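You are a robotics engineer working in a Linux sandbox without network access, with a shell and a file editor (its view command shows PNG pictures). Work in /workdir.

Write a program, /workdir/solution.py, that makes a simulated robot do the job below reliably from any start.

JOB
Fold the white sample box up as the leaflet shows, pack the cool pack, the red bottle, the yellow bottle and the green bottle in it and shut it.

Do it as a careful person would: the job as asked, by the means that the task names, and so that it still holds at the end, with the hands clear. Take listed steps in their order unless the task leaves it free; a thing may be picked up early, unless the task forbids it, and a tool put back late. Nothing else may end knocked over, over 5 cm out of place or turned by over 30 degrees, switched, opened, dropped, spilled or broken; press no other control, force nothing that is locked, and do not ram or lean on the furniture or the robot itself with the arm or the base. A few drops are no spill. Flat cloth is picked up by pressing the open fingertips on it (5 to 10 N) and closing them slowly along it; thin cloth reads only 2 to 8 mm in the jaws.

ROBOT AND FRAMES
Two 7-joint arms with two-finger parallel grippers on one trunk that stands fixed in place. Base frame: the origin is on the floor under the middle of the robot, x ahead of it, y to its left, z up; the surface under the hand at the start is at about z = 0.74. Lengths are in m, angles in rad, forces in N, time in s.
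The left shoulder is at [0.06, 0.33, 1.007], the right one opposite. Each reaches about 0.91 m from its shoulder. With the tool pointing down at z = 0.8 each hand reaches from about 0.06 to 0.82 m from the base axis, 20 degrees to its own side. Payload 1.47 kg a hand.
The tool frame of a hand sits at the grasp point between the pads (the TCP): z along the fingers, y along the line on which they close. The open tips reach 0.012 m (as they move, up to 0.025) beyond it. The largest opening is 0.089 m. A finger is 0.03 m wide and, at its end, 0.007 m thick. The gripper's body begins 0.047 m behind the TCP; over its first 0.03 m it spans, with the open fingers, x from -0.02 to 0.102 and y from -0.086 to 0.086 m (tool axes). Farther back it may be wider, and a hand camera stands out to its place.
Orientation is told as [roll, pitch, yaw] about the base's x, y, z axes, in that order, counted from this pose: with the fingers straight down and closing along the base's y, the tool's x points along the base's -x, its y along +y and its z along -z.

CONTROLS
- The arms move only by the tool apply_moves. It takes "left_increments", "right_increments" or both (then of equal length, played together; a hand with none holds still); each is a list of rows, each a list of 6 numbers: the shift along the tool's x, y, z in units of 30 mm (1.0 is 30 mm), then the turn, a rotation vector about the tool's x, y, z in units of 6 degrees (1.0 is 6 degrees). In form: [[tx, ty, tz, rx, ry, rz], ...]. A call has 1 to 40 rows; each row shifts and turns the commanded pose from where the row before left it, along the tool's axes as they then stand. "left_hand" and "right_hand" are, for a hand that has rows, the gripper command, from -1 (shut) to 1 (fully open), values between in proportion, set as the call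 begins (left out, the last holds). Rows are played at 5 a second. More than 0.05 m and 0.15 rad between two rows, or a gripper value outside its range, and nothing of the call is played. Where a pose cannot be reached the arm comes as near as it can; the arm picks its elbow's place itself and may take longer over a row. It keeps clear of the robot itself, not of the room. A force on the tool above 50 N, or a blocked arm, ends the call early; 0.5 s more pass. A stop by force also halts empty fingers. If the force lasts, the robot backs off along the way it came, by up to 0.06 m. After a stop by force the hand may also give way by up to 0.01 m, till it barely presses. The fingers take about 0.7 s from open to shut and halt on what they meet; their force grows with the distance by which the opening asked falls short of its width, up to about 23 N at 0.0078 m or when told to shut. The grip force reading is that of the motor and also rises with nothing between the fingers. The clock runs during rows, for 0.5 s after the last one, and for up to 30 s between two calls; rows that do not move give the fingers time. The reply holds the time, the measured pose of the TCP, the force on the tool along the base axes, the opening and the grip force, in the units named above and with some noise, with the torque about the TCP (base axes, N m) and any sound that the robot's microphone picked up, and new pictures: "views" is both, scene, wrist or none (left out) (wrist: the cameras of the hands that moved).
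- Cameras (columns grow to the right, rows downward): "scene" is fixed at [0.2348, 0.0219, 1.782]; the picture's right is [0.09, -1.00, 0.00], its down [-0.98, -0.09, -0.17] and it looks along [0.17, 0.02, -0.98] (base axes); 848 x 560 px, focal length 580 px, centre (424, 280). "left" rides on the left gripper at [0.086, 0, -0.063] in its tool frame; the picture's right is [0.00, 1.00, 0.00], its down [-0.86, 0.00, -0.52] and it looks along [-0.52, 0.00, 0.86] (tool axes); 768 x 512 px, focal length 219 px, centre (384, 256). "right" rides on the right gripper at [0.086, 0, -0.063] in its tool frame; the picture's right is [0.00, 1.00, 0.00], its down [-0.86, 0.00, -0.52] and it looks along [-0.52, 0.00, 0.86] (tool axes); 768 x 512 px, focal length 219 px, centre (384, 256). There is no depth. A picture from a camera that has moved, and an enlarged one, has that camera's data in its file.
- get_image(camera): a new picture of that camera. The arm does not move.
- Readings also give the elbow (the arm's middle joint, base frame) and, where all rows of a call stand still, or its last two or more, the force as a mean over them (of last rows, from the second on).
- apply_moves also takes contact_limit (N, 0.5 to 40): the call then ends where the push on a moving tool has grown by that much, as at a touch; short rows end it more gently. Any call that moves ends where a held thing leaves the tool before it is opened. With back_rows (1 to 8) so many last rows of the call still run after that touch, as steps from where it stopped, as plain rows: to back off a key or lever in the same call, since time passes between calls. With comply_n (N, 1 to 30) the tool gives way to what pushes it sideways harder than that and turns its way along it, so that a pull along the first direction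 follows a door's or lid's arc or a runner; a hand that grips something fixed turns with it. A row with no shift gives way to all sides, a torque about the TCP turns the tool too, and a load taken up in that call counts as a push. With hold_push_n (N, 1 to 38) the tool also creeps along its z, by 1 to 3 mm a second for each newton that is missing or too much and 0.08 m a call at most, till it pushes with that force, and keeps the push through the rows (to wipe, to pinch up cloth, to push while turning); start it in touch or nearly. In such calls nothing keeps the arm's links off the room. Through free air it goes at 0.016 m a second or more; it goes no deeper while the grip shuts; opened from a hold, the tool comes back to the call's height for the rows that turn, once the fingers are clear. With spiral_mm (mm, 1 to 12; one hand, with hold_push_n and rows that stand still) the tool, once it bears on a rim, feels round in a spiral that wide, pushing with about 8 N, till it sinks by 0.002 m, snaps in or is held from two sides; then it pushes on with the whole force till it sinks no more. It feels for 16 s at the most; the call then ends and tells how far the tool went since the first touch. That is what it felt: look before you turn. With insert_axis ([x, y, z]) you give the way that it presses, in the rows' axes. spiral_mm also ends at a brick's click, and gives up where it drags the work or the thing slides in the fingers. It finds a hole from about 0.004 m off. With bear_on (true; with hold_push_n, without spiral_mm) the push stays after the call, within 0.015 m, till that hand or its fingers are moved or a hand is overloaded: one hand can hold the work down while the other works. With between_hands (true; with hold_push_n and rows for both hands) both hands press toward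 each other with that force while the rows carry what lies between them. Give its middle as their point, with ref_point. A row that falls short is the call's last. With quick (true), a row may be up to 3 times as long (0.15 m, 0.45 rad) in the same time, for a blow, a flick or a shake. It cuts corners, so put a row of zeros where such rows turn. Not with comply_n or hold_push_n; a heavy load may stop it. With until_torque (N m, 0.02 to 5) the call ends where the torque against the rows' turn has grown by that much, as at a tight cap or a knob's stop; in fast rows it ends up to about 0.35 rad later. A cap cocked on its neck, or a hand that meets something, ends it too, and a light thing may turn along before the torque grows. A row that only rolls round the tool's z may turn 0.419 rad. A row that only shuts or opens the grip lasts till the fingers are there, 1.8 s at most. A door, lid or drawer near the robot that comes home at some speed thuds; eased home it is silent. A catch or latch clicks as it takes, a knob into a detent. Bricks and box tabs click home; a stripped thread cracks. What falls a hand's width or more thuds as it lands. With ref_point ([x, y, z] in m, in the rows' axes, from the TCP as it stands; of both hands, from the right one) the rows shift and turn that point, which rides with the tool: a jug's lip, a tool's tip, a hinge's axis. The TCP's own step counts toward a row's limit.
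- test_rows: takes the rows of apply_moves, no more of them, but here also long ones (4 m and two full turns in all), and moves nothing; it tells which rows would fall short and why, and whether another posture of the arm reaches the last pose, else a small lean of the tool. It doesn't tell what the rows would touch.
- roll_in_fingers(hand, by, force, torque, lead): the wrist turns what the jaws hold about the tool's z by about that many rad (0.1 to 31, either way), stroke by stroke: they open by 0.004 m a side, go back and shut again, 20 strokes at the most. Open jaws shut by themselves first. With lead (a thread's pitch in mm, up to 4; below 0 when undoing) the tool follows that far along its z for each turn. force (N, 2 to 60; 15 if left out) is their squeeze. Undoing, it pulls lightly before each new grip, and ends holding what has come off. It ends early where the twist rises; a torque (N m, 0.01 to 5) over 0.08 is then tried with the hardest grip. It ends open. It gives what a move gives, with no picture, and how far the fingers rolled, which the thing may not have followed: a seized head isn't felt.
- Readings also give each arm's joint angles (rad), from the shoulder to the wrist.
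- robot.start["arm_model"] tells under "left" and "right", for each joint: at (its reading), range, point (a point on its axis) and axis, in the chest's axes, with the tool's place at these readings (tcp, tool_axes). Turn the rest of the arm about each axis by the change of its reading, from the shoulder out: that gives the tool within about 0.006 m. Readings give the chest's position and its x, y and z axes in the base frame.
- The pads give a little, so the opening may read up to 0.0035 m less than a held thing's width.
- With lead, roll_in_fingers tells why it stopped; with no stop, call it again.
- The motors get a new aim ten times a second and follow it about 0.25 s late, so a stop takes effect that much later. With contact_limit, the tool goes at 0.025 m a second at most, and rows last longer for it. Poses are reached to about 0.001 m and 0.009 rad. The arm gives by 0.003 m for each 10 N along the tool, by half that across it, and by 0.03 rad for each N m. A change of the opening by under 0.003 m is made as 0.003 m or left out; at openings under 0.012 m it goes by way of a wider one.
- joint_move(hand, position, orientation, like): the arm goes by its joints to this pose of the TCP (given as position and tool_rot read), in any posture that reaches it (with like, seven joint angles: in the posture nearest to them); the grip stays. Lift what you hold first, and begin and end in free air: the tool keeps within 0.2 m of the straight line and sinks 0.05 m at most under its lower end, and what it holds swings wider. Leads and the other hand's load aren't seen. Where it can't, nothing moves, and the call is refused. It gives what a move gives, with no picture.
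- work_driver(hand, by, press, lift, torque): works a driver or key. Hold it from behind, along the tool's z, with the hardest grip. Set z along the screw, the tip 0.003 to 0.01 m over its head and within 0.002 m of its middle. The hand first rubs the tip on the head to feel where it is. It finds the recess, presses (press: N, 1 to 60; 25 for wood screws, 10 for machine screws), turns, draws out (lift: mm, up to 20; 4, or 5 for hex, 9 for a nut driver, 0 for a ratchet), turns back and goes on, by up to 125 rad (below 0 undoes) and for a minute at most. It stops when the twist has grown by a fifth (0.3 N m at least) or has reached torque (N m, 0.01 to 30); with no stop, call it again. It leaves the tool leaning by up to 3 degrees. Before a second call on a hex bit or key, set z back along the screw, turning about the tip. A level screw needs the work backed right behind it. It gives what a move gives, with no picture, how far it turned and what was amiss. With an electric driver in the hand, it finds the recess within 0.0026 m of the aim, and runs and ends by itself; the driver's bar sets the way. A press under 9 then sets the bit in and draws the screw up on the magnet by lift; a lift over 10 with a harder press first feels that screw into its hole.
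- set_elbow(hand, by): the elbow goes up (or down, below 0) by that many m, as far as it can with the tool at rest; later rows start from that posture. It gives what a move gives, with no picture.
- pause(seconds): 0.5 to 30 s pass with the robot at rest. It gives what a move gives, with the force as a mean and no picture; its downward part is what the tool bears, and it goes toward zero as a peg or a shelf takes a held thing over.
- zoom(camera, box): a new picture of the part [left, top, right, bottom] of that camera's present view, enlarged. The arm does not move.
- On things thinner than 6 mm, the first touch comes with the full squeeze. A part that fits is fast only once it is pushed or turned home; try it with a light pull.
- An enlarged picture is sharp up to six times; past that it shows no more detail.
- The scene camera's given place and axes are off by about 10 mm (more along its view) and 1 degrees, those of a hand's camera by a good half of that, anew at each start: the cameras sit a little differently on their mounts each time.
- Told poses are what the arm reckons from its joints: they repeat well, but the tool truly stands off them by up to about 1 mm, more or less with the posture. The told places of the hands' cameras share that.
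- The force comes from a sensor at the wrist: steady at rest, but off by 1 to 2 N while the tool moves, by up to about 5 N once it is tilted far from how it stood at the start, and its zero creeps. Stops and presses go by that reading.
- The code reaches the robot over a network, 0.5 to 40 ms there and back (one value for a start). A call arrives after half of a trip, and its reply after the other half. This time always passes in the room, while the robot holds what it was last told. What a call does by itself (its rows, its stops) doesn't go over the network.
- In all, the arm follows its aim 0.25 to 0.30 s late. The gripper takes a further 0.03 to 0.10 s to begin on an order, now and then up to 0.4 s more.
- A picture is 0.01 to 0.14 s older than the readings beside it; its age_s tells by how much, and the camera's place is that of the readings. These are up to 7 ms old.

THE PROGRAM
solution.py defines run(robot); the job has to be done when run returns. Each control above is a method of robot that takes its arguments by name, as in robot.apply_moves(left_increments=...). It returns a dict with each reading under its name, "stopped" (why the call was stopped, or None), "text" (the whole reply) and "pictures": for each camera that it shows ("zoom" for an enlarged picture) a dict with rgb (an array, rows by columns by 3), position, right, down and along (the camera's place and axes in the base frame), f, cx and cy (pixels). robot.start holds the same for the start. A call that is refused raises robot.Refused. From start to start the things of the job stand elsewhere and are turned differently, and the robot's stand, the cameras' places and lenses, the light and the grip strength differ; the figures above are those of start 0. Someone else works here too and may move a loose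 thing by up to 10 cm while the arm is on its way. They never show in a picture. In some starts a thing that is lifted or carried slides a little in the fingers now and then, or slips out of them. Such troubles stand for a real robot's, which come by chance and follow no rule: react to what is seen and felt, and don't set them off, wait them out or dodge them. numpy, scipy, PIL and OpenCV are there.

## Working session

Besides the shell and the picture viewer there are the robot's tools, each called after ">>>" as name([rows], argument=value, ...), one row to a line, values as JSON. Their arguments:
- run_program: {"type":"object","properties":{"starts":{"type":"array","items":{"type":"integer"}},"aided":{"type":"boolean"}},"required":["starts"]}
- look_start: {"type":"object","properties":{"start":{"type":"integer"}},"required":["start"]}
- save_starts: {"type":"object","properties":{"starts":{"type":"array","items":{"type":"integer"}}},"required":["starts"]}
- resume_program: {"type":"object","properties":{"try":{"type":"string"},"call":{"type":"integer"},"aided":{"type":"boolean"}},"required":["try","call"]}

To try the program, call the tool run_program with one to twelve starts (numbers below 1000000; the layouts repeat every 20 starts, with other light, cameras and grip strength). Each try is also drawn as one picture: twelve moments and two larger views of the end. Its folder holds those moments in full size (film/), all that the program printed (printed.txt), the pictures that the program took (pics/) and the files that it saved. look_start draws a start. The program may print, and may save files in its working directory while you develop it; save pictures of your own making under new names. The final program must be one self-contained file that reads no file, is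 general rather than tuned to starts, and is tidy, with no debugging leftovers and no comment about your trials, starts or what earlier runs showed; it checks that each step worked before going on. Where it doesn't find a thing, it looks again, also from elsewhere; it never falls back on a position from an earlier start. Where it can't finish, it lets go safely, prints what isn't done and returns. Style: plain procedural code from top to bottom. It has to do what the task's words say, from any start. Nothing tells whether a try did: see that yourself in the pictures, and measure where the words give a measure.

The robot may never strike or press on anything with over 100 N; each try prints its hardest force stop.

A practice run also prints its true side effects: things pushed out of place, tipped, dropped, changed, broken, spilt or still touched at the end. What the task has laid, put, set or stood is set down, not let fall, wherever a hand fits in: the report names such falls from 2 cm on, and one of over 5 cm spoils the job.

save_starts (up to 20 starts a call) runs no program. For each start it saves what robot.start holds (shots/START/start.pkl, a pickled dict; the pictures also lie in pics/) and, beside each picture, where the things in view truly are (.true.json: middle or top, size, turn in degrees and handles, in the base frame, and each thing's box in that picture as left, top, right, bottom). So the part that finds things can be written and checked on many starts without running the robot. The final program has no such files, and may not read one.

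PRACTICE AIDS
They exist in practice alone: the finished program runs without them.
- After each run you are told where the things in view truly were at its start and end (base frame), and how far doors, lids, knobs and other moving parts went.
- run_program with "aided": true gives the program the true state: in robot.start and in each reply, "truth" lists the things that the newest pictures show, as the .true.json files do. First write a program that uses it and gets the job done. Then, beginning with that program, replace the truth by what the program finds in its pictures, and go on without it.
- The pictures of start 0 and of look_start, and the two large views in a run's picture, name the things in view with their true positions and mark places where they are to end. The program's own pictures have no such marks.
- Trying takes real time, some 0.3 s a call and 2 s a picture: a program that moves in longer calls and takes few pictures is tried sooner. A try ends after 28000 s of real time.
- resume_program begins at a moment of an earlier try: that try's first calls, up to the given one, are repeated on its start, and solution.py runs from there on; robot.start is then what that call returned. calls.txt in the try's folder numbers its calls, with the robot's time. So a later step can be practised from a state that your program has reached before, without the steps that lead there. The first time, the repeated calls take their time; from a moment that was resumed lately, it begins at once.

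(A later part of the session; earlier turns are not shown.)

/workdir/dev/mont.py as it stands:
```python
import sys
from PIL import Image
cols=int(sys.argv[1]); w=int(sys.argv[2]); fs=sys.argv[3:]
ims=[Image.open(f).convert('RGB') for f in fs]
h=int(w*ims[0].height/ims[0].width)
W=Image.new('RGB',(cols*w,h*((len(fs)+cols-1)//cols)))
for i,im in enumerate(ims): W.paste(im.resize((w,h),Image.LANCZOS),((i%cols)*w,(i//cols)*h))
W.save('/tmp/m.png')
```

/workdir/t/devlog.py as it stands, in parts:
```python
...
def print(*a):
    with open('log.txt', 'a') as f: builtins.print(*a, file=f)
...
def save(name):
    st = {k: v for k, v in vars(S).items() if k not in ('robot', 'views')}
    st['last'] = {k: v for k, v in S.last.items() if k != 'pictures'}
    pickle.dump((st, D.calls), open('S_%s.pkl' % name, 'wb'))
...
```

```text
truly, parts that move: white sample box inner wall turns from 90 (shut) to 0 (open) degrees: 0 at the start, 0 to 108.4 on the way, 91.1 at the end; white sample box wall top turns from 90 (shut) to 0 (open) degrees: -0 at the start, -0 to 97.9 on the way, 88 at the end; white sample box right front ear turns from 90 (shut) to 0 (open) degrees: -0 at the start, -10.7 to 165.9 on the way, 89.5 at the end; white sample box front wall turns from 90 (shut) to 0 (open) degrees: -0 at the start, -0 to 91.7 on the way, 89.3 at the end; white sample box right side turns from 90 (shut) to 0 (open) degrees: 0 at the start, 0 to 140 on the way, 89.7 at the end; white sample box right back ear turns from 90 (shut) to 0 (open) degrees: 0 at the start, -10.7 to 172 on the way, 89.2 at the end; white sample box left front ear turns from 90 (shut) to 0 (open) degrees: -0 at the start, -15.5 to 167.7 on the way, 89.5 at the end; white sample box right lid wing turns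 from 90 (shut) to 0 (open) degrees: 0 at the start, -1 to 103.4 on the way, 87.4 at the end
The box is folded, packed and shut.

start 213: the program ran to its end; ended at 783 s after 405 calls; force stops 0; side effects: none; picture: runs/076_start213/film.png
truly, at the start (base frame, m): white sample box middle [0.38, 0.171, 0.741], turned -113.0 degrees; cool pack middle [0.46, -0.122, 0.758], turned 43.0 degrees; white sample box inside top [0.382, 0.171, 0.743], turned -113.0 degrees; red bottle middle [0.417, -0.243, 0.763], turned 43.0 degrees; yellow bottle middle [0.376, -0.199, 0.763], turned 43.0 degrees; green bottle middle [0.336, -0.155, 0.763], turned 43.0 degrees; white sample box back wall middle [0.464, 0.136, 0.741], turned to -0.0 degrees (shut 90.0, open 0.0); white sample box left back ear middle [0.509, 0.246, 0.741], turned to 0.0 degrees (shut 90.0, open 0.0); white sample box lid middle [0.543, 0.104, 0.741], turned to 0.0 degrees (shut 90.0, open 0.0); white sample box left lid wing middle [0.587, 0.202, 0.741], turned to 0.0 degrees (shut 90.0, open 0.0); white sample box left side middle [0.426, 0.28, 0.741], turned to 0.0 degrees (shut 90.0, open 0.0); white sample board middle [0.416, -0.163, 0.744], turned 43.0 degrees; white sample box lid flap middle [0.618, 0.073, 0.741], turned to 0.0 degrees (shut 90.0, open 0.0); white sample box right lid wing middle [0.504, 0.003, 0.741], turned to 0.0 degrees (shut 90.0, open 0.0); white sample box right back ear middle [0.418, 0.028, 0.741], turned to 0.0 degrees (shut 90.0, open 0.0); white sample box right side middle [0.335, 0.062, 0.741], turned to 0.0 degrees (shut 90.0, open 0.0)
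truly, at the end (base frame, m): white sample box wall top middle [0.348, 0.227, 0.785], turned to 87.3 degrees (shut 90.0, open 0.0); white sample box lid middle [0.421, 0.221, 0.785], turned to 92.3 degrees (shut 90.0, open 0.0); white sample box lid flap middle [0.356, 0.227, 0.769], turned to 87.0 degrees (shut 90.0, open 0.0); white sample box inner wall middle [0.352, 0.227, 0.764], turned to 91.7 degrees (shut 90.0, open 0.0); white sample box front wall middle [0.345, 0.227, 0.763], turned to 89.3 degrees (shut 90.0, open 0.0); white sample box right lid wing middle [0.411, 0.129, 0.769], turned to 87.3 degrees (shut 90.0, open 0.0); white sample box right side middle [0.406, 0.125, 0.763], turned to 89.2 degrees (shut 90.0, open 0.0); white sample box left lid wing middle [0.425, 0.314, 0.769], turned to 87.2 degrees (shut 90.0, open 0.0); white sample box left side middle [0.421, 0.319, 0.763], turned to 89.0 degrees (shut 90.0, open 0.0); white sample box back wall middle [0.484, 0.216, 0.763], turned to 87.0 degrees (shut 90.0, open 0.0); white sample box left back ear middle [0.485, 0.289, 0.763], turned to 89.3 degrees (shut 90.0, open 0.0); blue work t-shirt middle [0.605, 0.718, 0.784], its own corners (two of the hem, then the upper outer ends) [[0.699, 0.727, 0.745], [0.594, 0.699, 0.742], [0.685, 0.847, 0.752], [0.674, 0.658, 0.741]], the middle of its top edge [0.494, 0.75, 0.745], 12% lying open; white sample board middle [0.416, -0.163, 0.744], turned 43.0 degrees
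truly, parts that move: white sample box back wall turns from 90 (shut) to 0 (open) degrees: -0 at the start, -0.4 to 88.9 on the way, 87 at the end; white sample box left back ear turns from 90 (shut) to 0 (open) degrees: 0 at the start, -18.2 to 172 on the way, 89.3 at the end; white sample box lid turns from 90 (shut) to 0 (open) degrees: 0 at the start, -0.2 to 92.3 on the way, 92.3 at the end; white sample box left lid wing turns from 90 (shut) to 0 (open) degrees: 0 at the start, -1.4 to 104.4 on the way, 87.2 at the end; white sample box left side turns from 90 (shut) to 0 (open) degrees: 0 at the start, 0 to 143.3 on the way, 89 at the end; white sample box lid flap turns from 90 (shut) to 0 (open) degrees: 0 at the start, 0 to 107.7 on the way, 87 at the end; white sample box right lid wing turns from 90 (shut) to 0 (open) degrees: 0 at the start, -0.4 to 104.4 on the way, 87.3 at the end; white sample box right back ear turns from 90 (shut) to 0 (open) degrees: 0 at the start, -12.8 to 172 on the way, 90.1 at the end
The box is folded, packed and shut.

start 214: the program ran to its end; ended at 751 s after 387 calls; force stops 0; side effects: none; picture: runs/076_start214/film.png
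truly, at the start (base frame, m): white sample box middle [0.476, 0.152, 0.741], turned 84.0 degrees; cool pack middle [0.425, -0.122, 0.758], turned 6.0 degrees; white sample box inside top [0.474, 0.153, 0.743], turned 84.0 degrees; red bottle middle [0.318, -0.194, 0.763], turned 6.0 degrees; yellow bottle middle [0.312, -0.134, 0.763], turned 6.0 degrees; green bottle middle [0.305, -0.074, 0.763], turned 6.0 degrees; white sample box right side middle [0.489, 0.27, 0.741], turned to 0.0 degrees (shut 90.0, open 0.0); white sample box front wall middle [0.566, 0.142, 0.741], turned to -0.0 degrees (shut 90.0, open 0.0); white sample box right front ear middle [0.582, 0.259, 0.741], turned to -0.0 degrees (shut 90.0, open 0.0); white sample box wall top middle [0.591, 0.139, 0.741], turned to -0.0 degrees (shut 90.0, open 0.0); white sample box back wall middle [0.386, 0.163, 0.741], turned to -0.0 degrees (shut 90.0, open 0.0); white sample box right back ear middle [0.4, 0.28, 0.741], turned to 0.0 degrees (shut 90.0, open 0.0); white sample box inner wall middle [0.615, 0.137, 0.741], turned to 0.0 degrees (shut 90.0, open 0.0); white sample box left side middle [0.463, 0.035, 0.741], turned to 0.0 degrees (shut 90.0, open 0.0); white sample box left front ear middle [0.555, 0.025, 0.741], turned to -0.0 degrees (shut 90.0, open 0.0); white sample box left back ear middle [0.373, 0.045, 0.741], turned to 0.0 degrees (shut 90.0, open 0.0)
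truly, at the end (base frame, m): white sample box wall top middle [0.352, 0.227, 0.785], turned to 83.8 degrees (shut 90.0, open 0.0); white sample box lid middle [0.425, 0.221, 0.785], turned to 92.1 degrees (shut 90.0, open 0.0); white sample box lid flap middle [0.361, 0.226, 0.769], turned to 87.1 degrees (shut 90.0, open 0.0); white sample box inner wall middle [0.356, 0.227, 0.764], turned to 95.2 degrees (shut 90.0, open 0.0); white sample box front wall middle [0.349, 0.227, 0.763], turned to 89.3 degrees (shut 90.0, open 0.0); white sample box right lid wing middle [0.415, 0.129, 0.769], turned to 87.5 degrees (shut 90.0, open 0.0); white sample box right side middle [0.41, 0.126, 0.763], turned to 89.8 degrees (shut 90.0, open 0.0); white sample box left lid wing middle [0.43, 0.314, 0.769], turned to 87.2 degrees (shut 90.0, open 0.0); white sample box left side middle [0.426, 0.318, 0.763], turned to 88.9 degrees (shut 90.0, open 0.0); white sample box back wall middle [0.488, 0.216, 0.763], turned to 86.9 degrees (shut 90.0, open 0.0); white sample box left back ear middle [0.49, 0.289, 0.763], turned to 89.3 degrees (shut 90.0, open 0.0); white sample board middle [0.365, -0.128, 0.744], turned 6.0 degrees; blue work t-shirt middle [0.605, 0.718, 0.784], its own corners (two of the hem, then the upper outer ends) [[0.699, 0.727, 0.745], [0.594, 0.699, 0.742], [0.685, 0.847, 0.752], [0.674, 0.658, 0.741]], the middle of its top edge [0.494, 0.75, 0.745], 12% lying open
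truly, parts that move: white sample box right side turns from 90 (shut) to 0 (open) degrees: 0 at the start, 0 to 139.4 on the way, 89.8 at the end; white sample box front wall turns from 90 (shut) to 0 (open) degrees: -0 at the start, -0 to 91.7 on the way, 89.3 at the end; white sample box right front ear turns from 90 (shut) to 0 (open) degrees: -0 at the start, -9.8 to 169.7 on the way, 89.6 at the end; white sample box wall top turns from 90 (shut) to 0 (open) degrees: -0 at the start, -0 to 97.9 on the way, 83.8 at the end; white sample box back wall turns from 90 (shut) to 0 (open) degrees: -0 at the start, -0.8 to 90.6 on the way, 86.9 at the end; white sample box right back ear turns from 90 (shut) to 0 (open) degrees: 0 at the start, -9.7 to 172 on the way, 89.5 at the end; white sample box inner wall turns from 90 (shut) to 0 (open) degrees: 0 at the start, 0 to 100.6 on the way, 95.2 at the end; white sample box left side turns from 90 (shut) to 0 (open) degrees: 0 at the start, 0 to 142.1 on the way, 88.9 at the end
The box is folded, packed and shut.

start 218: the program ran to its end; ended at 1046 s after 662 calls; force stops 0; side effects: green bottle was let fall 3 cm into its place; picture: runs/076_start218/film.png
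truly, at the start (base frame, m): white sample box middle [0.363, 0.334, 0.741], turned -66.0 degrees; cool pack middle [0.506, -0.062, 0.758], turned -34.0 degrees; white sample box inside top [0.364, 0.335, 0.743], turned -66.0 degrees; red bottle middle [0.379, -0.049, 0.763], turned -34.0 degrees; yellow bottle middle [0.412, 0.001, 0.763], turned -34.0 degrees; green bottle middle [0.446, 0.051, 0.763], turned -34.0 degrees; white sample board middle [0.457, -0.029, 0.744], turned -34.0 degrees; box leaflet middle [0.78, 0.051, 0.873], turned -103.0 degrees; white sample box back wall middle [0.446, 0.371, 0.741], turned to -0.0 degrees (shut 90.0, open 0.0); white sample box left side middle [0.316, 0.443, 0.741], turned to 0.0 degrees (shut 90.0, open 0.0); white sample box left back ear middle [0.398, 0.479, 0.741], turned to 0.0 degrees (shut 90.0, open 0.0); white sample box front wall middle [0.28, 0.298, 0.741], turned to -0.0 degrees (shut 90.0, open 0.0); white sample box left front ear middle [0.231, 0.405, 0.741], turned to -0.0 degrees (shut 90.0, open 0.0); white sample box right side middle [0.41, 0.226, 0.741], turned to 0.0 degrees (shut 90.0, open 0.0); white sample box lid middle [0.524, 0.405, 0.741], turned to 0.0 degrees (shut 90.0, open 0.0); white sample box wall top middle [0.257, 0.288, 0.741], turned to -0.0 degrees (shut 90.0, open 0.0)
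truly, at the end (base frame, m): white sample box middle [0.393, 0.249, 0.741], turned -93.0 degrees; cool pack middle [0.399, 0.302, 0.753], turned -94.0 degrees; white sample box inside top [0.395, 0.248, 0.743], turned -93.0 degrees; red bottle middle [0.396, 0.261, 0.758], turned -6.0 degrees; yellow bottle middle [0.394, 0.226, 0.758], turned -5.0 degrees; green bottle middle [0.392, 0.176, 0.758], turned -4.0 degrees; white sample box wall top middle [0.327, 0.252, 0.785], turned to 86.6 degrees (shut 90.0, open 0.0); white sample box inner wall middle [0.331, 0.252, 0.764], turned to 92.5 degrees (shut 90.0, open 0.0); white sample box front wall middle [0.324, 0.253, 0.763], turned to 89.3 degrees (shut 90.0, open 0.0); white sample box left front ear middle [0.331, 0.322, 0.763], turned to 89.5 degrees (shut 90.0, open 0.0); white sample box right side middle [0.387, 0.152, 0.763], turned to 90.0 degrees (shut 90.0, open 0.0); white sample box left side middle [0.399, 0.345, 0.763], turned to 88.9 degrees (shut 90.0, open 0.0); white sample box right back ear middle [0.454, 0.173, 0.763], turned to 90.2 degrees (shut 90.0, open 0.0); white sample box left back ear middle [0.463, 0.317, 0.763], turned to 89.7 degrees (shut 90.0, open 0.0); white sample box back wall middle [0.479, 0.243, 0.755], turned to 38.5 degrees (shut 90.0, open 0.0); white sample box left lid wing middle [0.546, 0.342, 0.819], turned to 49.0 degrees (shut 90.0, open 0.0)
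truly, parts that move: white sample box back wall turns from 90 (shut) to 0 (open) degrees: -0 at the start, -0.3 to 83.3 on the way, 38.5 at the end; white sample box left side turns from 90 (shut) to 0 (open) degrees: 0 at the start, 0 to 142.8 on the way, 88.9 at the end; white sample box left back ear turns from 90 (shut) to 0 (open) degrees: 0 at the start, -17 to 172 on the way, 89.7 at the end; white sample box front wall turns from 90 (shut) to 0 (open) degrees: -0 at the start, -0 to 91.7 on the way, 89.3 at the end; white sample box left front ear turns from 90 (shut) to 0 (open) degrees: -0 at the start, -17.1 to 166.3 on the way, 89.5 at the end; white sample box right side turns from 90 (shut) to 0 (open) degrees: 0 at the start, 0 to 139.8 on the way, 90 at the end; white sample box lid turns from 90 (shut) to 0 (open) degrees: 0 at the start, -0.1 to 10 on the way, -0.1 at the end; white sample box wall top turns from 90 (shut) to 0 (open) degrees: -0 at the start, -0 to 96.7 on the way, 86.6 at the end
Stopped, since the green bottle does not stay in sight. Not done: packing the cool pack and the bottles; shutting the box
```

```bash
cd /workdir && cp -r src /tmp/src_076 && cp solution.py /tmp/solution_076.py && cat src/i_items.py src/j_pack.py
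```

```text
# ---------------------------------------------------------------- finding what is to be packed

def make_item(tint, body, rounding, length):
    """A rounded block of this tint (logarithms of red, green and blue) with a cap that makes up its length."""
    return SimpleNamespace(tint=np.array(tint), half=np.array(body) / 2, rounding=rounding, length=length,
                           cap=(length - body[0]) / 2)


ITEMS = {'cool pack': make_item((-0.67, 0.08, 0.59), (99, 46.5, 19), 5.5, 99),
         'red bottle': make_item((0.68, -0.31, -0.37), (64.3, 30, 30), 5.3, 83),
         'yellow bottle': make_item((0.42, 0.29, -0.71), (64.3, 30, 30), 5.3, 83),
         'green bottle': make_item((-0.32, 0.38, -0.06), (64.3, 30, 30), 5.3, 83)}
AROUND = np.array([toward(angle)[:2] for angle in range(0, 360, 10)])


def patches(view, tint):
    """The outlines of a view's patches of this tint, drawn half way up their edges."""
    rgb = cv2.GaussianBlur(view.rgb.astype(np.float32), (0, 0), 0.6) + 8
    colour = np.log(rgb / np.median(rgb[view.clear > 0.5], 0))
    colour -= colour.mean(2, keepdims=True)
    share = colour @ tint / (tint @ tint)
    amiss = np.linalg.norm(colour - share[..., None] * tint, axis=2) / np.linalg.norm(tint)
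    contrast = np.exp(tint) - np.exp(tint).mean()
    for level in (0.5, 0.7):
        labels, _ = ndimage.label(ndimage.binary_opening((share > level) & (amiss < 0.3 * share + 0.08)))
        for index, window in enumerate(ndimage.find_objects(labels), 1):
            window = tuple(slice(max(0, part.start - 8), part.stop + 8) for part in window)
            core = labels[window] == index
            if not 40 < core.sum() < 40000:
                continue
            away = ndimage.distance_transform_edt(~core)
            strength = rgb[window] / np.median(rgb[window][(away > 3) & (away < 8)], 0) @ contrast
            excess = np.where(away < 3, strength - 0.5 * ndimage.maximum_filter(strength * core, 5), -1)
            fine = cv2.resize(excess, None, fx=3, fy=3) > 0
            fine &= cv2.resize(away, None, fx=3, fy=3) < 2.4
            if fine.any():
                corners = cv2.convexHull(np.argwhere(fine)[:, ::-1].astype(np.float32))[:, 0]
                yield (corners + 0.5) / 3 + (window[1].start, window[0].start)


def fit_item(view, outline, kind, expected, foot=5):
    """The place of a thing of this kind whose coloured body has this outline in the view."""
    eye, rot = camera(view)
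    reach = AROUND @ (outline - view.centre).T
    usable = sample(view.clear, outline[reach.argmax(1)]) > 0.5
    planes = unit(np.c_[AROUND, -reach.max(1) / view.f][usable]) @ rot.T
    flat = on_plane(view, outline, foot + kind.half[2])[:, :2].astype(np.float32)
    middle, sides, yaw = cv2.minAreaRect(flat)
    if usable.mean() < 0.6 or not 1.3 < max(sides) / kind.half[0] < 3.6 or not 1.2 < min(sides) / kind.half[1] < 5:
        return None

    def misses(place):
        local = planes @ turn(UP, place[3])
        centre = planes @ (place[:3] + UP * kind.half[2] - eye)
        body = centre - kind.cap * local[:, 0] + abs(local) @ (kind.half - kind.rounding) + kind.rounding
        neck = centre + local[:, 0] * (kind.half[0] - kind.cap + 5) + 9 * np.hypot(*local[:, 1:].T)
        most = np.maximum(body, neck) if kind.cap else body
        return np.r_[np.maximum(body, 0) + np.minimum(most, 0), (place[2] - foot) * pixel / 4]

    pixel = np.linalg.norm(vec(*middle, foot) - eye) / view.f
    yaw += 90 * (sides[0] < sides[1])
    fits = [least_squares(misses, [*(middle + kind.cap * toward(way)[:2]), foot, way], loss='soft_l1', f_scale=pixel)
            for way in (yaw, yaw + 180)]
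    things = [SimpleNamespace(at=fit.x[:3], yaw=wrap(fit.x[3]), miss=abs(fit.fun).mean() / pixel) for fit in fits]
    return max(things, key=lambda thing: cap_evidence(view, kind, thing) - 0.02 * thing.miss + agrees(thing, expected))


def agrees(thing, expected):
    return bool(expected) and np.linalg.norm((thing.at - expected.at)[:2]) < 12 and cos(thing.yaw - expected.yaw) > 0


def cap_evidence(view, kind, thing):
    """How strongly the place of a bottle's cap is lined along the bottle."""
    grid = np.mgrid[32:41:1.0, -15:15.1:1.0].reshape(2, -1).T
    top = np.c_[grid, 15 + np.sqrt(np.maximum(0, 121 - grid[:, 1] ** 2))]
    light = sample(view.light.min(2), project(view, thing.at + top @ turn(UP, thing.yaw).T)).reshape(9, -1)
    return bool(kind.cap) * np.median(abs(np.diff(light, axis=1)).mean(1))


def spot_item(view, name, expected=None):
    """The thing of this name, where the view shows it, or None."""
    kind = ITEMS[name]
    things = [fit_item(view, outline, kind, expected) for outline in patches(view, kind.tint)]
    things = [thing for thing in things if thing and thing.miss < 1.2 and -35 < thing.at[2] < 45
              and np.linalg.norm(thing.at - view.position) < 480]
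    return min(things, key=lambda thing: thing.miss + abs(thing.at[2] - 5) / 30, default=None)


# ---------------------------------------------------------------- packing

BOARD = 8


def on_tray(points):
    return (points - (S.box['x'], S.box['y'], 0)) @ box_axes()


def note_items(view, names=ITEMS):
    """Update where these things lie from a view; give the names of those that it shows."""
    seen = {name: thing for name in names for thing in [spot_item(view, name, S.laid.get(name))] if thing}
    for thing in seen.values():
        if thing.at[2] >= 14:
            continue
        if (abs(on_tray(thing.at)[:2]) < (96, 66)).all():
            sight = thing.at + 15 * UP - camera(view)[0]
            thing.at += sight * (CARD - thing.at[2]) / sight[2]
        else:
            thing.at[2] = BOARD if thing.at[2] > 3 else 0
    S.things.update(seen)
    return list(seen)


def look_for(name, near=None):
    spots = [vec(490, -120), box_point(0 * UP), vec(380, -270), vec(630, -100), vec(400, 30), vec(600, -280)]
    for spot in ([] if near is None else [near]) + spots:
        fly('right', lookout('right', spot, 300), OPEN)
        if name in note_items(snap('right')):
            return
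    raise Trouble(f'the {name} is not to be seen')


def footprint(name):
    thing, kind = S.things[name], ITEMS[name]
    corners = vec(kind.length / 2, kind.half[1], 0) * [(1, 1, 0), (1, -1, 0), (-1, 1, 0), (-1, -1, 0)]
    return thing.at + corners @ turn(UP, thing.yaw).T


def holding(hold, side):
    return axes(side * sin(hold.lean) - UP * cos(hold.lean), side)


def grasp(name, hold, height=0):
    """The pose that takes a thing in this hold, or one so high above that."""
    thing = S.things[name]
    side = toward(thing.yaw + 90 * hold.by_ends)
    rot = holding(hold, side * np.sign(side @ hold.side))
    return thing.at + UP * (height + hold.low) - rot[:, 2] * tip_reach(hold.width), rot


def finger_room(name, hold):
    """How far the open fingers stay from the other things, and the whole hand from the box."""
    position, rot = grasp(name, hold)
    fingers = position + np.array([(x, s * (hold.gap / 2 + 3.5), 15) for s in (-1, 1) for x in (-13, 0, 13)]) @ rot.T
    room = [abs((abs(on_tray(fingers)[:, :2]) - (96.5, 65.5)).max(1)).min() - 4]
    for neighbour, thing in S.things.items():
        if neighbour != name:
            local = (fingers - thing.at) @ turn(UP, thing.yaw)
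            room.append((abs(local[:, :2]) - (ITEMS[neighbour].length / 2, ITEMS[neighbour].half[1])).max(1).min())
    rims = placed_rims(S.box)[0]
    room += [np.linalg.norm(rims - position - UP * height - rot @ middle, axis=1).min() - radius for height in (0, 50)
             for middle, radius in ((CAMERA, 20), (vec(0, -55, -35), 12), (vec(0, 55, -35), 12))]
    return min(room) - 3.5


def choose_hold(name):
    """A bottle is taken by its ends where there is room, so that it can be laid close to the others.
    In a hold across, the hand leans, so that it reaches the far end of the box."""
    thing, kind = S.things[name], ITEMS[name]
    holds = [SimpleNamespace(by_ends=by_ends, width=width, gap=min(OPEN, width + spare), lean=lean, low=low,
                             side=toward(thing.yaw + 90 * by_ends + flip))
             for by_ends, width, lean, low in ((True, kind.length, 0, 4.5), (False, 2 * kind.half[1], 17, 6.5))
             for spare in (20, 8) for flip in (0, 180) if width < OPEN - 4]
    holds.sort(key=lambda hold: abs(roll_of('right', grasp(name, hold))) / 40
               - 10 * min(finger_room(name, hold), 2) - 10 * hold.by_ends - hold.gap / 100)
    for hold in holds:
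        if all(posture_for('right', grasp(name, hold, height)) is not None for height in (0, 55)):
            return hold
    raise Trouble(f'the {name} is out of reach')


def held(hold):
    return -5 < opening('right') - hold.width < 4


def pick(name):
    """Take hold of a thing, once it has been seen to lie still from close by, and give the hold."""
    for count in range(6):
        if name not in S.things:
            look_for(name)
        hold, before = choose_hold(name), S.things[name]
        fly('right', grasp(name, hold, 53), hold.gap)
        view = snap('right')
        if not note_items(view, [name]):
            look_for(name, before.at)
        elif (np.linalg.norm((S.things[name].at - before.at)[:2]) < 12
              and abs(sin(S.things[name].yaw - before.yaw)) < 0.2 and finger_room(name, hold) > -count):
            break
        else:
            note_items(view)
    else:
        raise Trouble(f'the {name} does not stay in sight')
    go('right', grasp(name, hold, 35), settle=2)
    if not go('right', grasp(name, hold), step=20, settle=2, touch=4):
        raise Trouble(f'the fingers do not get round the {name}')
    grip('right', 0)
    if not held(hold):
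        raise Trouble(f'the {name} is not in the fingers')
    S.load = True
    return hold


def carry(name, hold, path):
    if not (go('right', path, step=22, swing=6, settle=1, carrying=True) and held(hold)):
        S.things[name].at = S.aim['right'][0] * (1, 1, 0)
        raise Trouble(f'the {name} slipped out of the fingers')


def free_edge(name):
    """Things are packed from left to right: where the room for this one begins."""
    earlier = list(ITEMS)[:list(ITEMS).index(name)]
    return on_tray(footprint(earlier[-1]))[:, 0].max() + 4 if earlier else -77


def put(name, hold):
    """Carry the held thing low, lift it over the side wall with room for it to slide in the fingers,
    and set it down in its place."""
    half, edge = ITEMS[name].half[1], free_edge(name)
    x = min(edge + (0 if hold.by_ends or edge < -70 else 6), 84 - 2 * half) + half
    rot = holding(hold, -EX if hold.by_ends else EY)

    def over(x, height):
        return on_box(vec(x, 2, height + hold.low), rot, hold.width)

    position, taken = S.aim['right']
    stops = [over(135 + half, 48)] if on_tray(position)[0] > 135 + half else []
    stops += [over(110 + half, 66), over(max(x, 70 - half), 66)] if on_tray(position)[0] > 96 else [over(x, 66)]
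    stops.append(over(x, 50))
    carry(name, hold, (vec(*position[:2], max(position[2] + 20, stops[0][0][2])), taken))
    carry(name, hold, way_to('right', stops[0], 0)[1:3] + stops)
    before = S.box
    if track(['right']) and apart(before, S.box) < 8:
        S.box = before
    for x in (x, x + 6):
        carry(name, hold, way_to('right', over(x, 50), 45 if apart(before, S.box) < 8 else 70))
        go('right', over(x, CARD), step=20, settle=2, touch=3, carrying=True)
        if fingertips('right')[2] < CARD + hold.low + 17:
            break
    grip('right', hold.width + 6)
    S.load = False
    go('right', shifted('right', UP * 62), step=15)
    yaw = S.things[name].yaw + heading(S.aim['right'][1][:, 0]) - heading(taken[:, 0])
    S.things[name] = S.laid[name] = SimpleNamespace(at=box_point(vec(x, 2, CARD)), yaw=wrap(yaw))


def pack_item(name):
    place_tray()
    aside = on_box(vec(-230, 0, 170), axes(-UP, vec(-1, 1, 0)))
    if distance(S.aim['left'], aside)[0] > 30:
        fly('left', aside, 32, 110)
    put(name, pick(name))


def look_in(name):
    """Look into the box from above, and around it if this thing is not to be seen from there."""
    travel({'right': on_box(vec(15, -60, 130), axes(vec(0, 0.2, -1), EY))}, 90, {'right': OPEN})
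    if not track(['right']):
        overview(hands=['right'])
    if name not in note_items(snap('right')):
        look_for(name, S.things[name].at if name in S.things else None)


def packed(name, limit=86):
    """Whether a thing lies flat in the box, clear of the lid's wings and flap, and left of limit."""
    if name not in S.things:
        return False
    x, y, z = on_tray(footprint(name)).T
    return z.max() < 12 and -86 < x.min() and x.max() < min(limit, 86) and -55 < y.min() and y.max() < 66


def pack():
    """Pack the things in their order, then put right any that has shifted since."""
    for name in ITEMS:
        limit = free_edge(name) + 2 * ITEMS[name].half[1] + 14
        work(lambda: pack_item(name), lambda: look_in(name), lambda: packed(name, limit), 6)
    for name in ITEMS:
        if not packed(name):
            work(lambda: pack_item(name), lambda: look_in(name), lambda: packed(name))
```

View /workdir/runs/076_start218/film.png

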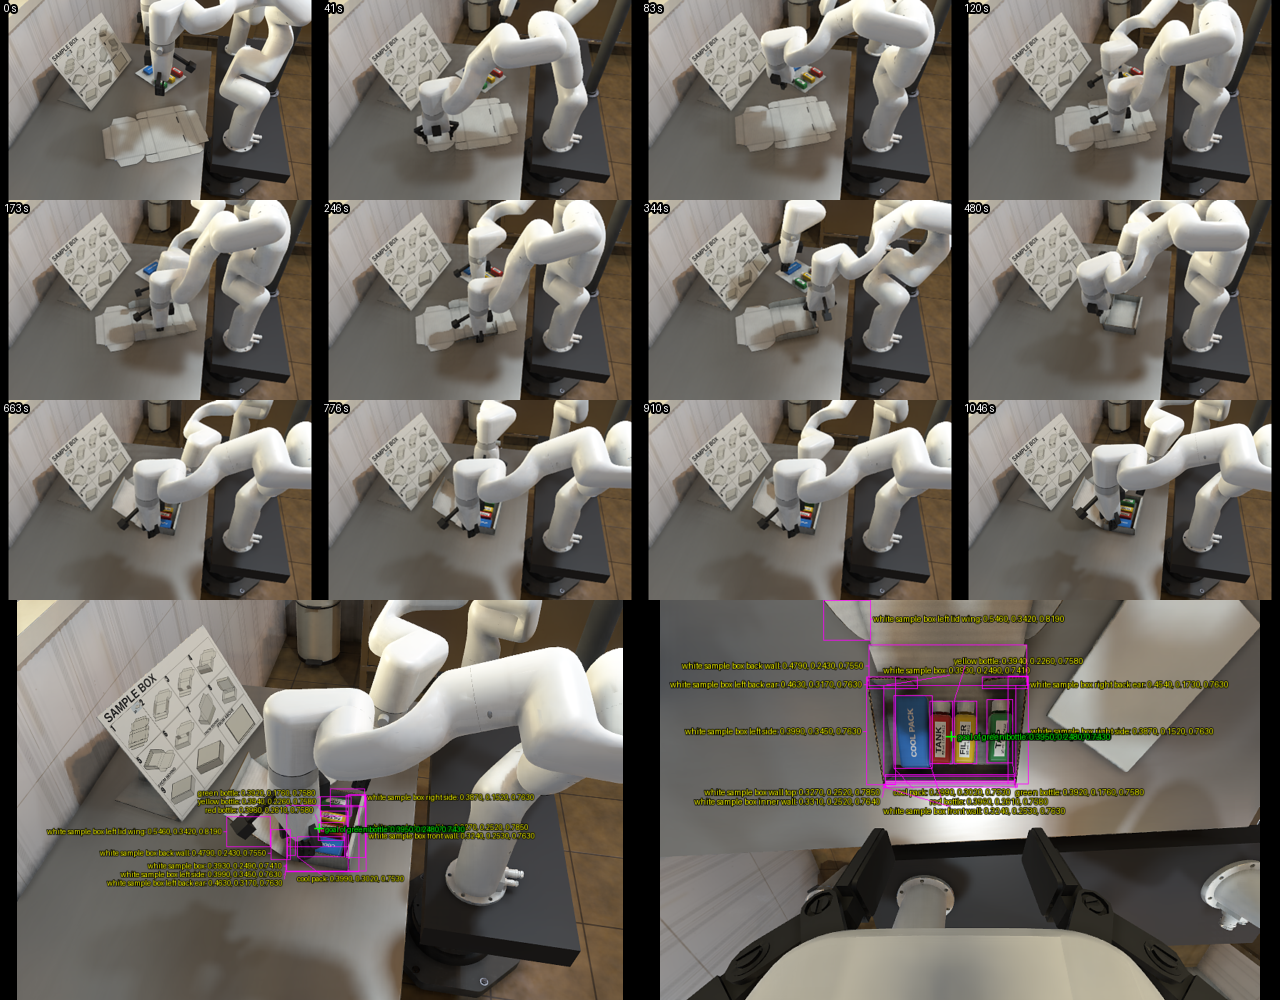

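```bash
cd /workdir/runs/076_start218 && ls; ls pics | sed -n 1,400p | tr '\n' ' ' | cut -c1-2500; echo; sed -n 335,420p calls.txt | cut -c1-200
```

```text
calls.txt
film
film.png
pics
printed.txt
solution.py
000_left.json 000_left.png 000_right.json 000_right.png 000_scene.json 000_scene.png 007_left.json 007_left.png 008_right.json 008_right.png 010_right.json 010_right.png 014_left.json 014_left.png 018_left.json 018_left.png 028_left.json 028_left.png 032_left.json 032_left.png 041_left.json 041_left.png 044_left.json 044_left.png 047_left.json 047_left.png 050_left.json 050_left.png 051_right.json 051_right.png 054_right.json 054_right.png 057_right.json 057_right.png 058_left.json 058_left.png 060_left.json 060_left.png 061_right.json 061_right.png 064_left.json 064_left.png 065_right.json 065_right.png 071_left.json 071_left.png 072_right.json 072_right.png 090_left.json 090_left.png 091_right.json 091_right.png 094_left.json 094_left.png 095_right.json 095_right.png 101_left.json 101_left.png 102_right.json 102_right.png 117_left.json 117_left.png 118_right.json 118_right.png 121_left.json 121_left.png 122_right.json 122_right.png 125_left.json 125_left.png 126_right.json 126_right.png 136_left.json 136_left.png 137_right.json 137_right.png 139_left.json 139_left.png 140_right.json 140_right.png 144_left.json 144_left.png 145_right.json 145_right.png 155_left.json 155_left.png 156_right.json 156_right.png 158_left.json 158_left.png 159_right.json 159_right.png 179_left.json 179_left.png 180_right.json 180_right.png 199_left.json 199_left.png 200_right.json 200_right.png 214_right.json 214_right.png 222_left.json 222_left.png 230_left.json 230_left.png 231_right.json 231_right.png 235_left.json 235_left.png 240_left.json 240_left.png 241_right.json 241_right.png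 250_left.json 250_left.png 251_right.json 251_right.png 254_right.json 254_right.png 260_left.json 260_left.png 261_right.json 261_right.png 269_left.json 269_left.png 270_right.json 270_right.png 274_right.json 274_right.png 308_left.json 308_left.png 310_left.json 310_left.png 320_left.json 320_left.png 321_right.json 321_right.png 328_right.json 328_right.png 332_right.json 332_right.png 336_right.json 336_right.png 344_right.json 344_right.png 345_right.json 345_right.png 349_right.json 349_right.png 356_right.json 356_right.png 363_right.json 363_right.png 369_right.json 369_right.png 370_right.json 370_right.png 374_right.json 374_right.png 380_right.json 380_right.png 387_right.json 387_right.png 388_right.json 388_right.png 392_right.json 392_right.png 398_right.json 398_right.png 405_right.json 405_right.png 406_right.json 406_right.png 410_right.json 410_right.png 416_right.json 416_rig

335 626.4 s apply_moves
336 629.3 s apply_moves
337 630.8 s apply_moves
338 632.4 s apply_moves
339 636.0 s apply_moves
340 636.0 s get_image
341 636.1 s get_image
342 639.4 s apply_moves
343 640.4 s joint_move
344 642.0 s apply_moves
345 642.0 s get_image
346 643.3 s apply_moves
347 645.6 s apply_moves
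348 647.2 s apply_moves
349 648.4 s apply_moves
350 652.1 s apply_moves
351 652.1 s get_image
352 653.8 s apply_moves
353 656.6 s apply_moves
354 658.2 s apply_moves
355 659.8 s apply_moves
356 663.3 s apply_moves
357 663.3 s get_image
358 663.5 s get_image
359 666.8 s apply_moves
360 668.2 s joint_move
361 669.7 s apply_moves
362 669.7 s get_image
363 671.0 s apply_moves
364 673.4 s apply_moves
365 675.1 s apply_moves
366 676.3 s apply_moves
367 679.7 s apply_moves
368 679.7 s get_image
369 681.4 s apply_moves
370 683.5 s apply_moves
371 685.0 s apply_moves
372 686.7 s apply_moves
373 688.3 s apply_moves
374 689.8 s apply_moves
375 692.2 s apply_moves
376 692.2 s get_image
377 692.4 s get_image
378 696.3 s apply_moves
379 697.6 s joint_move
380 699.1 s apply_moves
381 699.1 s get_image
382 701.9 s apply_moves
383 702.7 s joint_move
384 703.6 s apply_moves
385 703.7 s get_image
386 706.2 s apply_moves
387 707.0 s joint_move
388 708.6 s apply_moves
389 708.6 s get_image
390 711.3 s apply_moves
391 712.1 s joint_move
392 713.1 s apply_moves
393 713.1 s get_image
394 715.6 s apply_moves
395 716.4 s joint_move
396 718.0 s apply_moves
397 718.0 s get_image
398 720.9 s apply_moves
399 721.6 s joint_move
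400 722.6 s apply_moves
401 722.6 s get_image
402 725.3 s apply_moves
403 726.1 s joint_move
404 727.7 s apply_moves
405 727.7 s get_image
406 730.6 s apply_moves
407 731.4 s joint_move
408 732.4 s apply_moves
409 732.4 s get_image
410 735.0 s apply_moves
411 735.8 s joint_move
412 737.4 s apply_moves
413 737.4 s get_image
414 740.2 s apply_moves
415 741.0 s joint_move
416 742.0 s apply_moves
417 742.0 s get_image
418 744.5 s apply_moves
419 745.3 s joint_move
420 746.9 s apply_moves
```

```bash
cd /workdir/runs/076_start218 && ls pics | grep png | awk -F_ '$1>365' | head -24 | tr '\n' ' '; grep -c get_image calls.txt; awk '$1<=382 && /get_image/' calls.txt | wc -l; ls pics | grep png | grep -v '^000' | sed -n 78,100p | cat -n | tr '\n' ' '
```

```text
369_right.png 370_right.png 374_right.png 380_right.png 387_right.png 388_right.png 392_right.png 398_right.png 405_right.png 406_right.png 410_right.png 416_right.png 424_right.png 425_right.png 430_right.png 434_right.png 438_right.png 442_right.png 446_right.png 450_right.png 454_right.png 458_right.png 463_right.png 467_right.png 158
89
     1	380_right.png      2	387_right.png      3	388_right.png      4	392_right.png      5	398_right.png      6	405_right.png      7	406_right.png      8	410_right.png      9	416_right.png     10	424_right.png     11	425_right.png     12	430_right.png     13	434_right.png     14	438_right.png     15	442_right.png     16	446_right.png     17	450_right.png     18	454_right.png     19	458_right.png     20	463_right.png     21	467_right.png     22	471_right.png     23	475_right.png 
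```

```bash
cd /workdir/runs/076_start218/pics && python3 ../../../dev/mont.py 3 600 405_right.png 410_right.png 416_right.png 424_right.png 430_right.png 434_right.png
```

```text
(no output)
```

View /tmp/m.png

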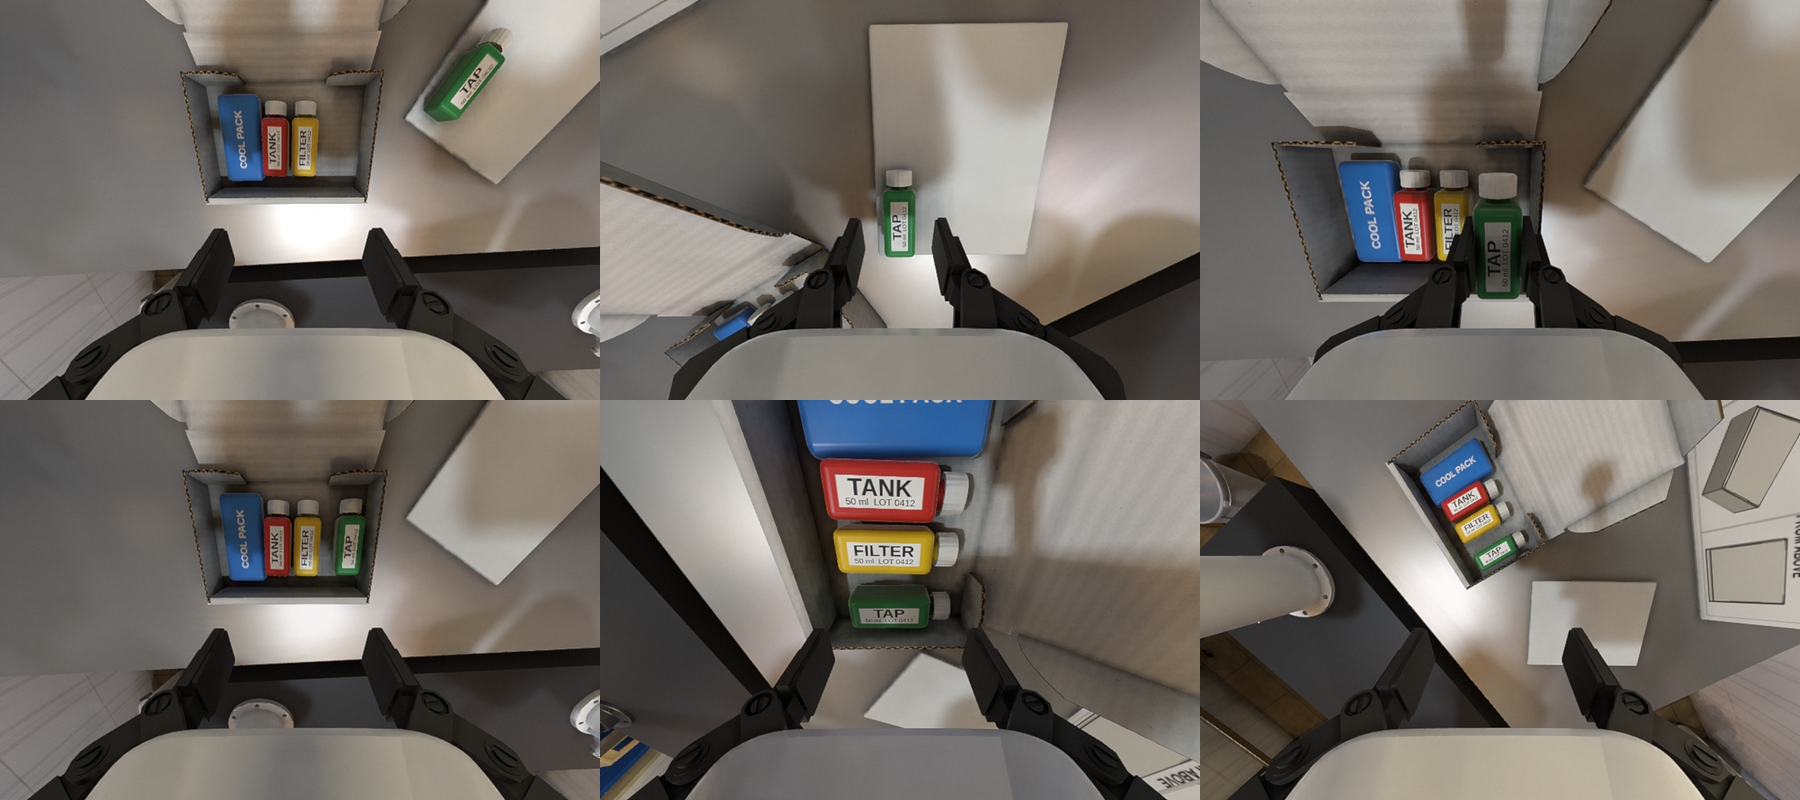

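```bash
cd /workdir && cat > solution.py <<'P'
import numpy as np
from PIL import Image
def run(robot):
    s = robot.start
    print({k: s[k] for k in ('right_position', 'right_tool_rot', 'right_force', 'right_moment', 'right_finger_gap', 'stopped') if k in s})
    for cam in ('left', 'right'):
        r = robot.get_image(camera=cam)
        Image.fromarray(np.asarray(r['pictures'][cam]['rgb'])).save('peek_%s.png' % cam)
    for t in r.get('truth', []):
        if 'bottle' in t['name'] or t['name'] in ('white sample box', 'cool pack'): print(t['name'], t.get('middle'), t.get('turn'))
P
```

```text
(no output)
```

>>> resume_program(try="076_start218", call=370, aided=true)

```text
start 218: the program ran to its end; ended at 684 s after 2 calls; force stops 0; side effects: sample tap is still touched; sample filtered is still touched; picture: runs/077_start218/film.png
truly, at the start (base frame, m): white sample box middle [0.363, 0.334, 0.741], turned -66.0 degrees; cool pack middle [0.506, -0.062, 0.758], turned -34.0 degrees; white sample box inside top [0.364, 0.335, 0.743], turned -66.0 degrees; red bottle middle [0.379, -0.049, 0.763], turned -34.0 degrees; yellow bottle middle [0.412, 0.001, 0.763], turned -34.0 degrees; green bottle middle [0.446, 0.051, 0.763], turned -34.0 degrees; white sample board middle [0.457, -0.029, 0.744], turned -34.0 degrees; box leaflet middle [0.78, 0.051, 0.873], turned -103.0 degrees; white sample box back wall middle [0.446, 0.371, 0.741], turned to -0.0 degrees (shut 90.0, open 0.0); white sample box left side middle [0.316, 0.443, 0.741], turned to 0.0 degrees (shut 90.0, open 0.0); white sample box left back ear middle [0.398, 0.479, 0.741], turned to 0.0 degrees (shut 90.0, open 0.0); white sample box front wall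 middle [0.28, 0.298, 0.741], turned to -0.0 degrees (shut 90.0, open 0.0); white sample box left front ear middle [0.231, 0.405, 0.741], turned to -0.0 degrees (shut 90.0, open 0.0); white sample box right side middle [0.41, 0.226, 0.741], turned to 0.0 degrees (shut 90.0, open 0.0); white sample box lid middle [0.524, 0.405, 0.741], turned to 0.0 degrees (shut 90.0, open 0.0); white sample box wall top middle [0.257, 0.288, 0.741], turned to -0.0 degrees (shut 90.0, open 0.0)
truly, at the end (base frame, m): white sample box middle [0.393, 0.251, 0.741], turned -93.0 degrees; cool pack middle [0.399, 0.305, 0.753], turned -94.0 degrees; white sample box inside top [0.395, 0.251, 0.743], turned -93.0 degrees; red bottle middle [0.396, 0.263, 0.758], turned -6.0 degrees; yellow bottle middle [0.394, 0.229, 0.758], turned -5.0 degrees; green bottle middle [0.393, 0.187, 0.775], turned -3.0 degrees; white sample box right side middle [0.387, 0.155, 0.763], turned to 89.5 degrees (shut 90.0, open 0.0); white sample box right back ear middle [0.454, 0.175, 0.763], turned to 90.2 degrees (shut 90.0, open 0.0); white sample box wall top middle [0.327, 0.255, 0.785], turned to 86.6 degrees (shut 90.0, open 0.0); white sample box inner wall middle [0.331, 0.255, 0.764], turned to 92.5 degrees (shut 90.0, open 0.0); white sample box front wall middle [0.324, 0.255, 0.763], turned to 89.3 degrees (shut 90.0, open 0.0); white sample box back wall middle [0.479, 0.246, 0.755], turned to 38.5 degrees (shut 90.0, open 0.0); white sample box left back ear middle [0.463, 0.32, 0.763], turned to 89.7 degrees (shut 90.0, open 0.0); white sample box right lid wing middle [0.534, 0.14, 0.82], turned to 50.7 degrees (shut 90.0, open 0.0); white sample box left side middle [0.399, 0.348, 0.763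], turned to 88.9 degrees (shut 90.0, open 0.0); white sample box lid middle [0.546, 0.242, 0.808], turned to -0.1 degrees (shut 90.0, open 0.0)
truly, parts that move: white sample box back wall turns from 90 (shut) to 0 (open) degrees: -0 at the start, -0.3 to 83.3 on the way, 38.5 at the end; white sample box left side turns from 90 (shut) to 0 (open) degrees: 0 at the start, 0 to 142.8 on the way, 88.9 at the end; white sample box left back ear turns from 90 (shut) to 0 (open) degrees: 0 at the start, -17 to 172 on the way, 89.7 at the end; white sample box front wall turns from 90 (shut) to 0 (open) degrees: -0 at the start, -0 to 91.7 on the way, 89.3 at the end; white sample box left front ear turns from 90 (shut) to 0 (open) degrees: -0 at the start, -17.1 to 166.3 on the way, 89.5 at the end; white sample box right side turns from 90 (shut) to 0 (open) degrees: 0 at the start, 0 to 139.8 on the way, 89.5 at the end; white sample box lid turns from 90 (shut) to 0 (open) degrees: 0 at the start, -0.1 to 10 on the way, -0.1 at the end; white sample box wall top turns from 90 (shut) to 0 (open) degrees: -0 at the start, -0 to 96.7 on the way, 86.6 at the end
{'right_position': [0.3854, 0.1877, 0.7902], 'right_tool_rot': [-0.002, 0.297, 3.084], 'right_force': [-0.5, -0.9, 0.6], 'right_moment': [0.11, -0.1, 0.01], 'right_finger_gap': 0.0299, 'stopped': "stopped in row 3 (right hand): the force on the tool changed by as much as was asked; the commanded pose now lies on the row's line, as far along as the tool got"}
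white sample box None None
cool pack None None
red bottle None None
yellow bottle None None
green bottle None None
```

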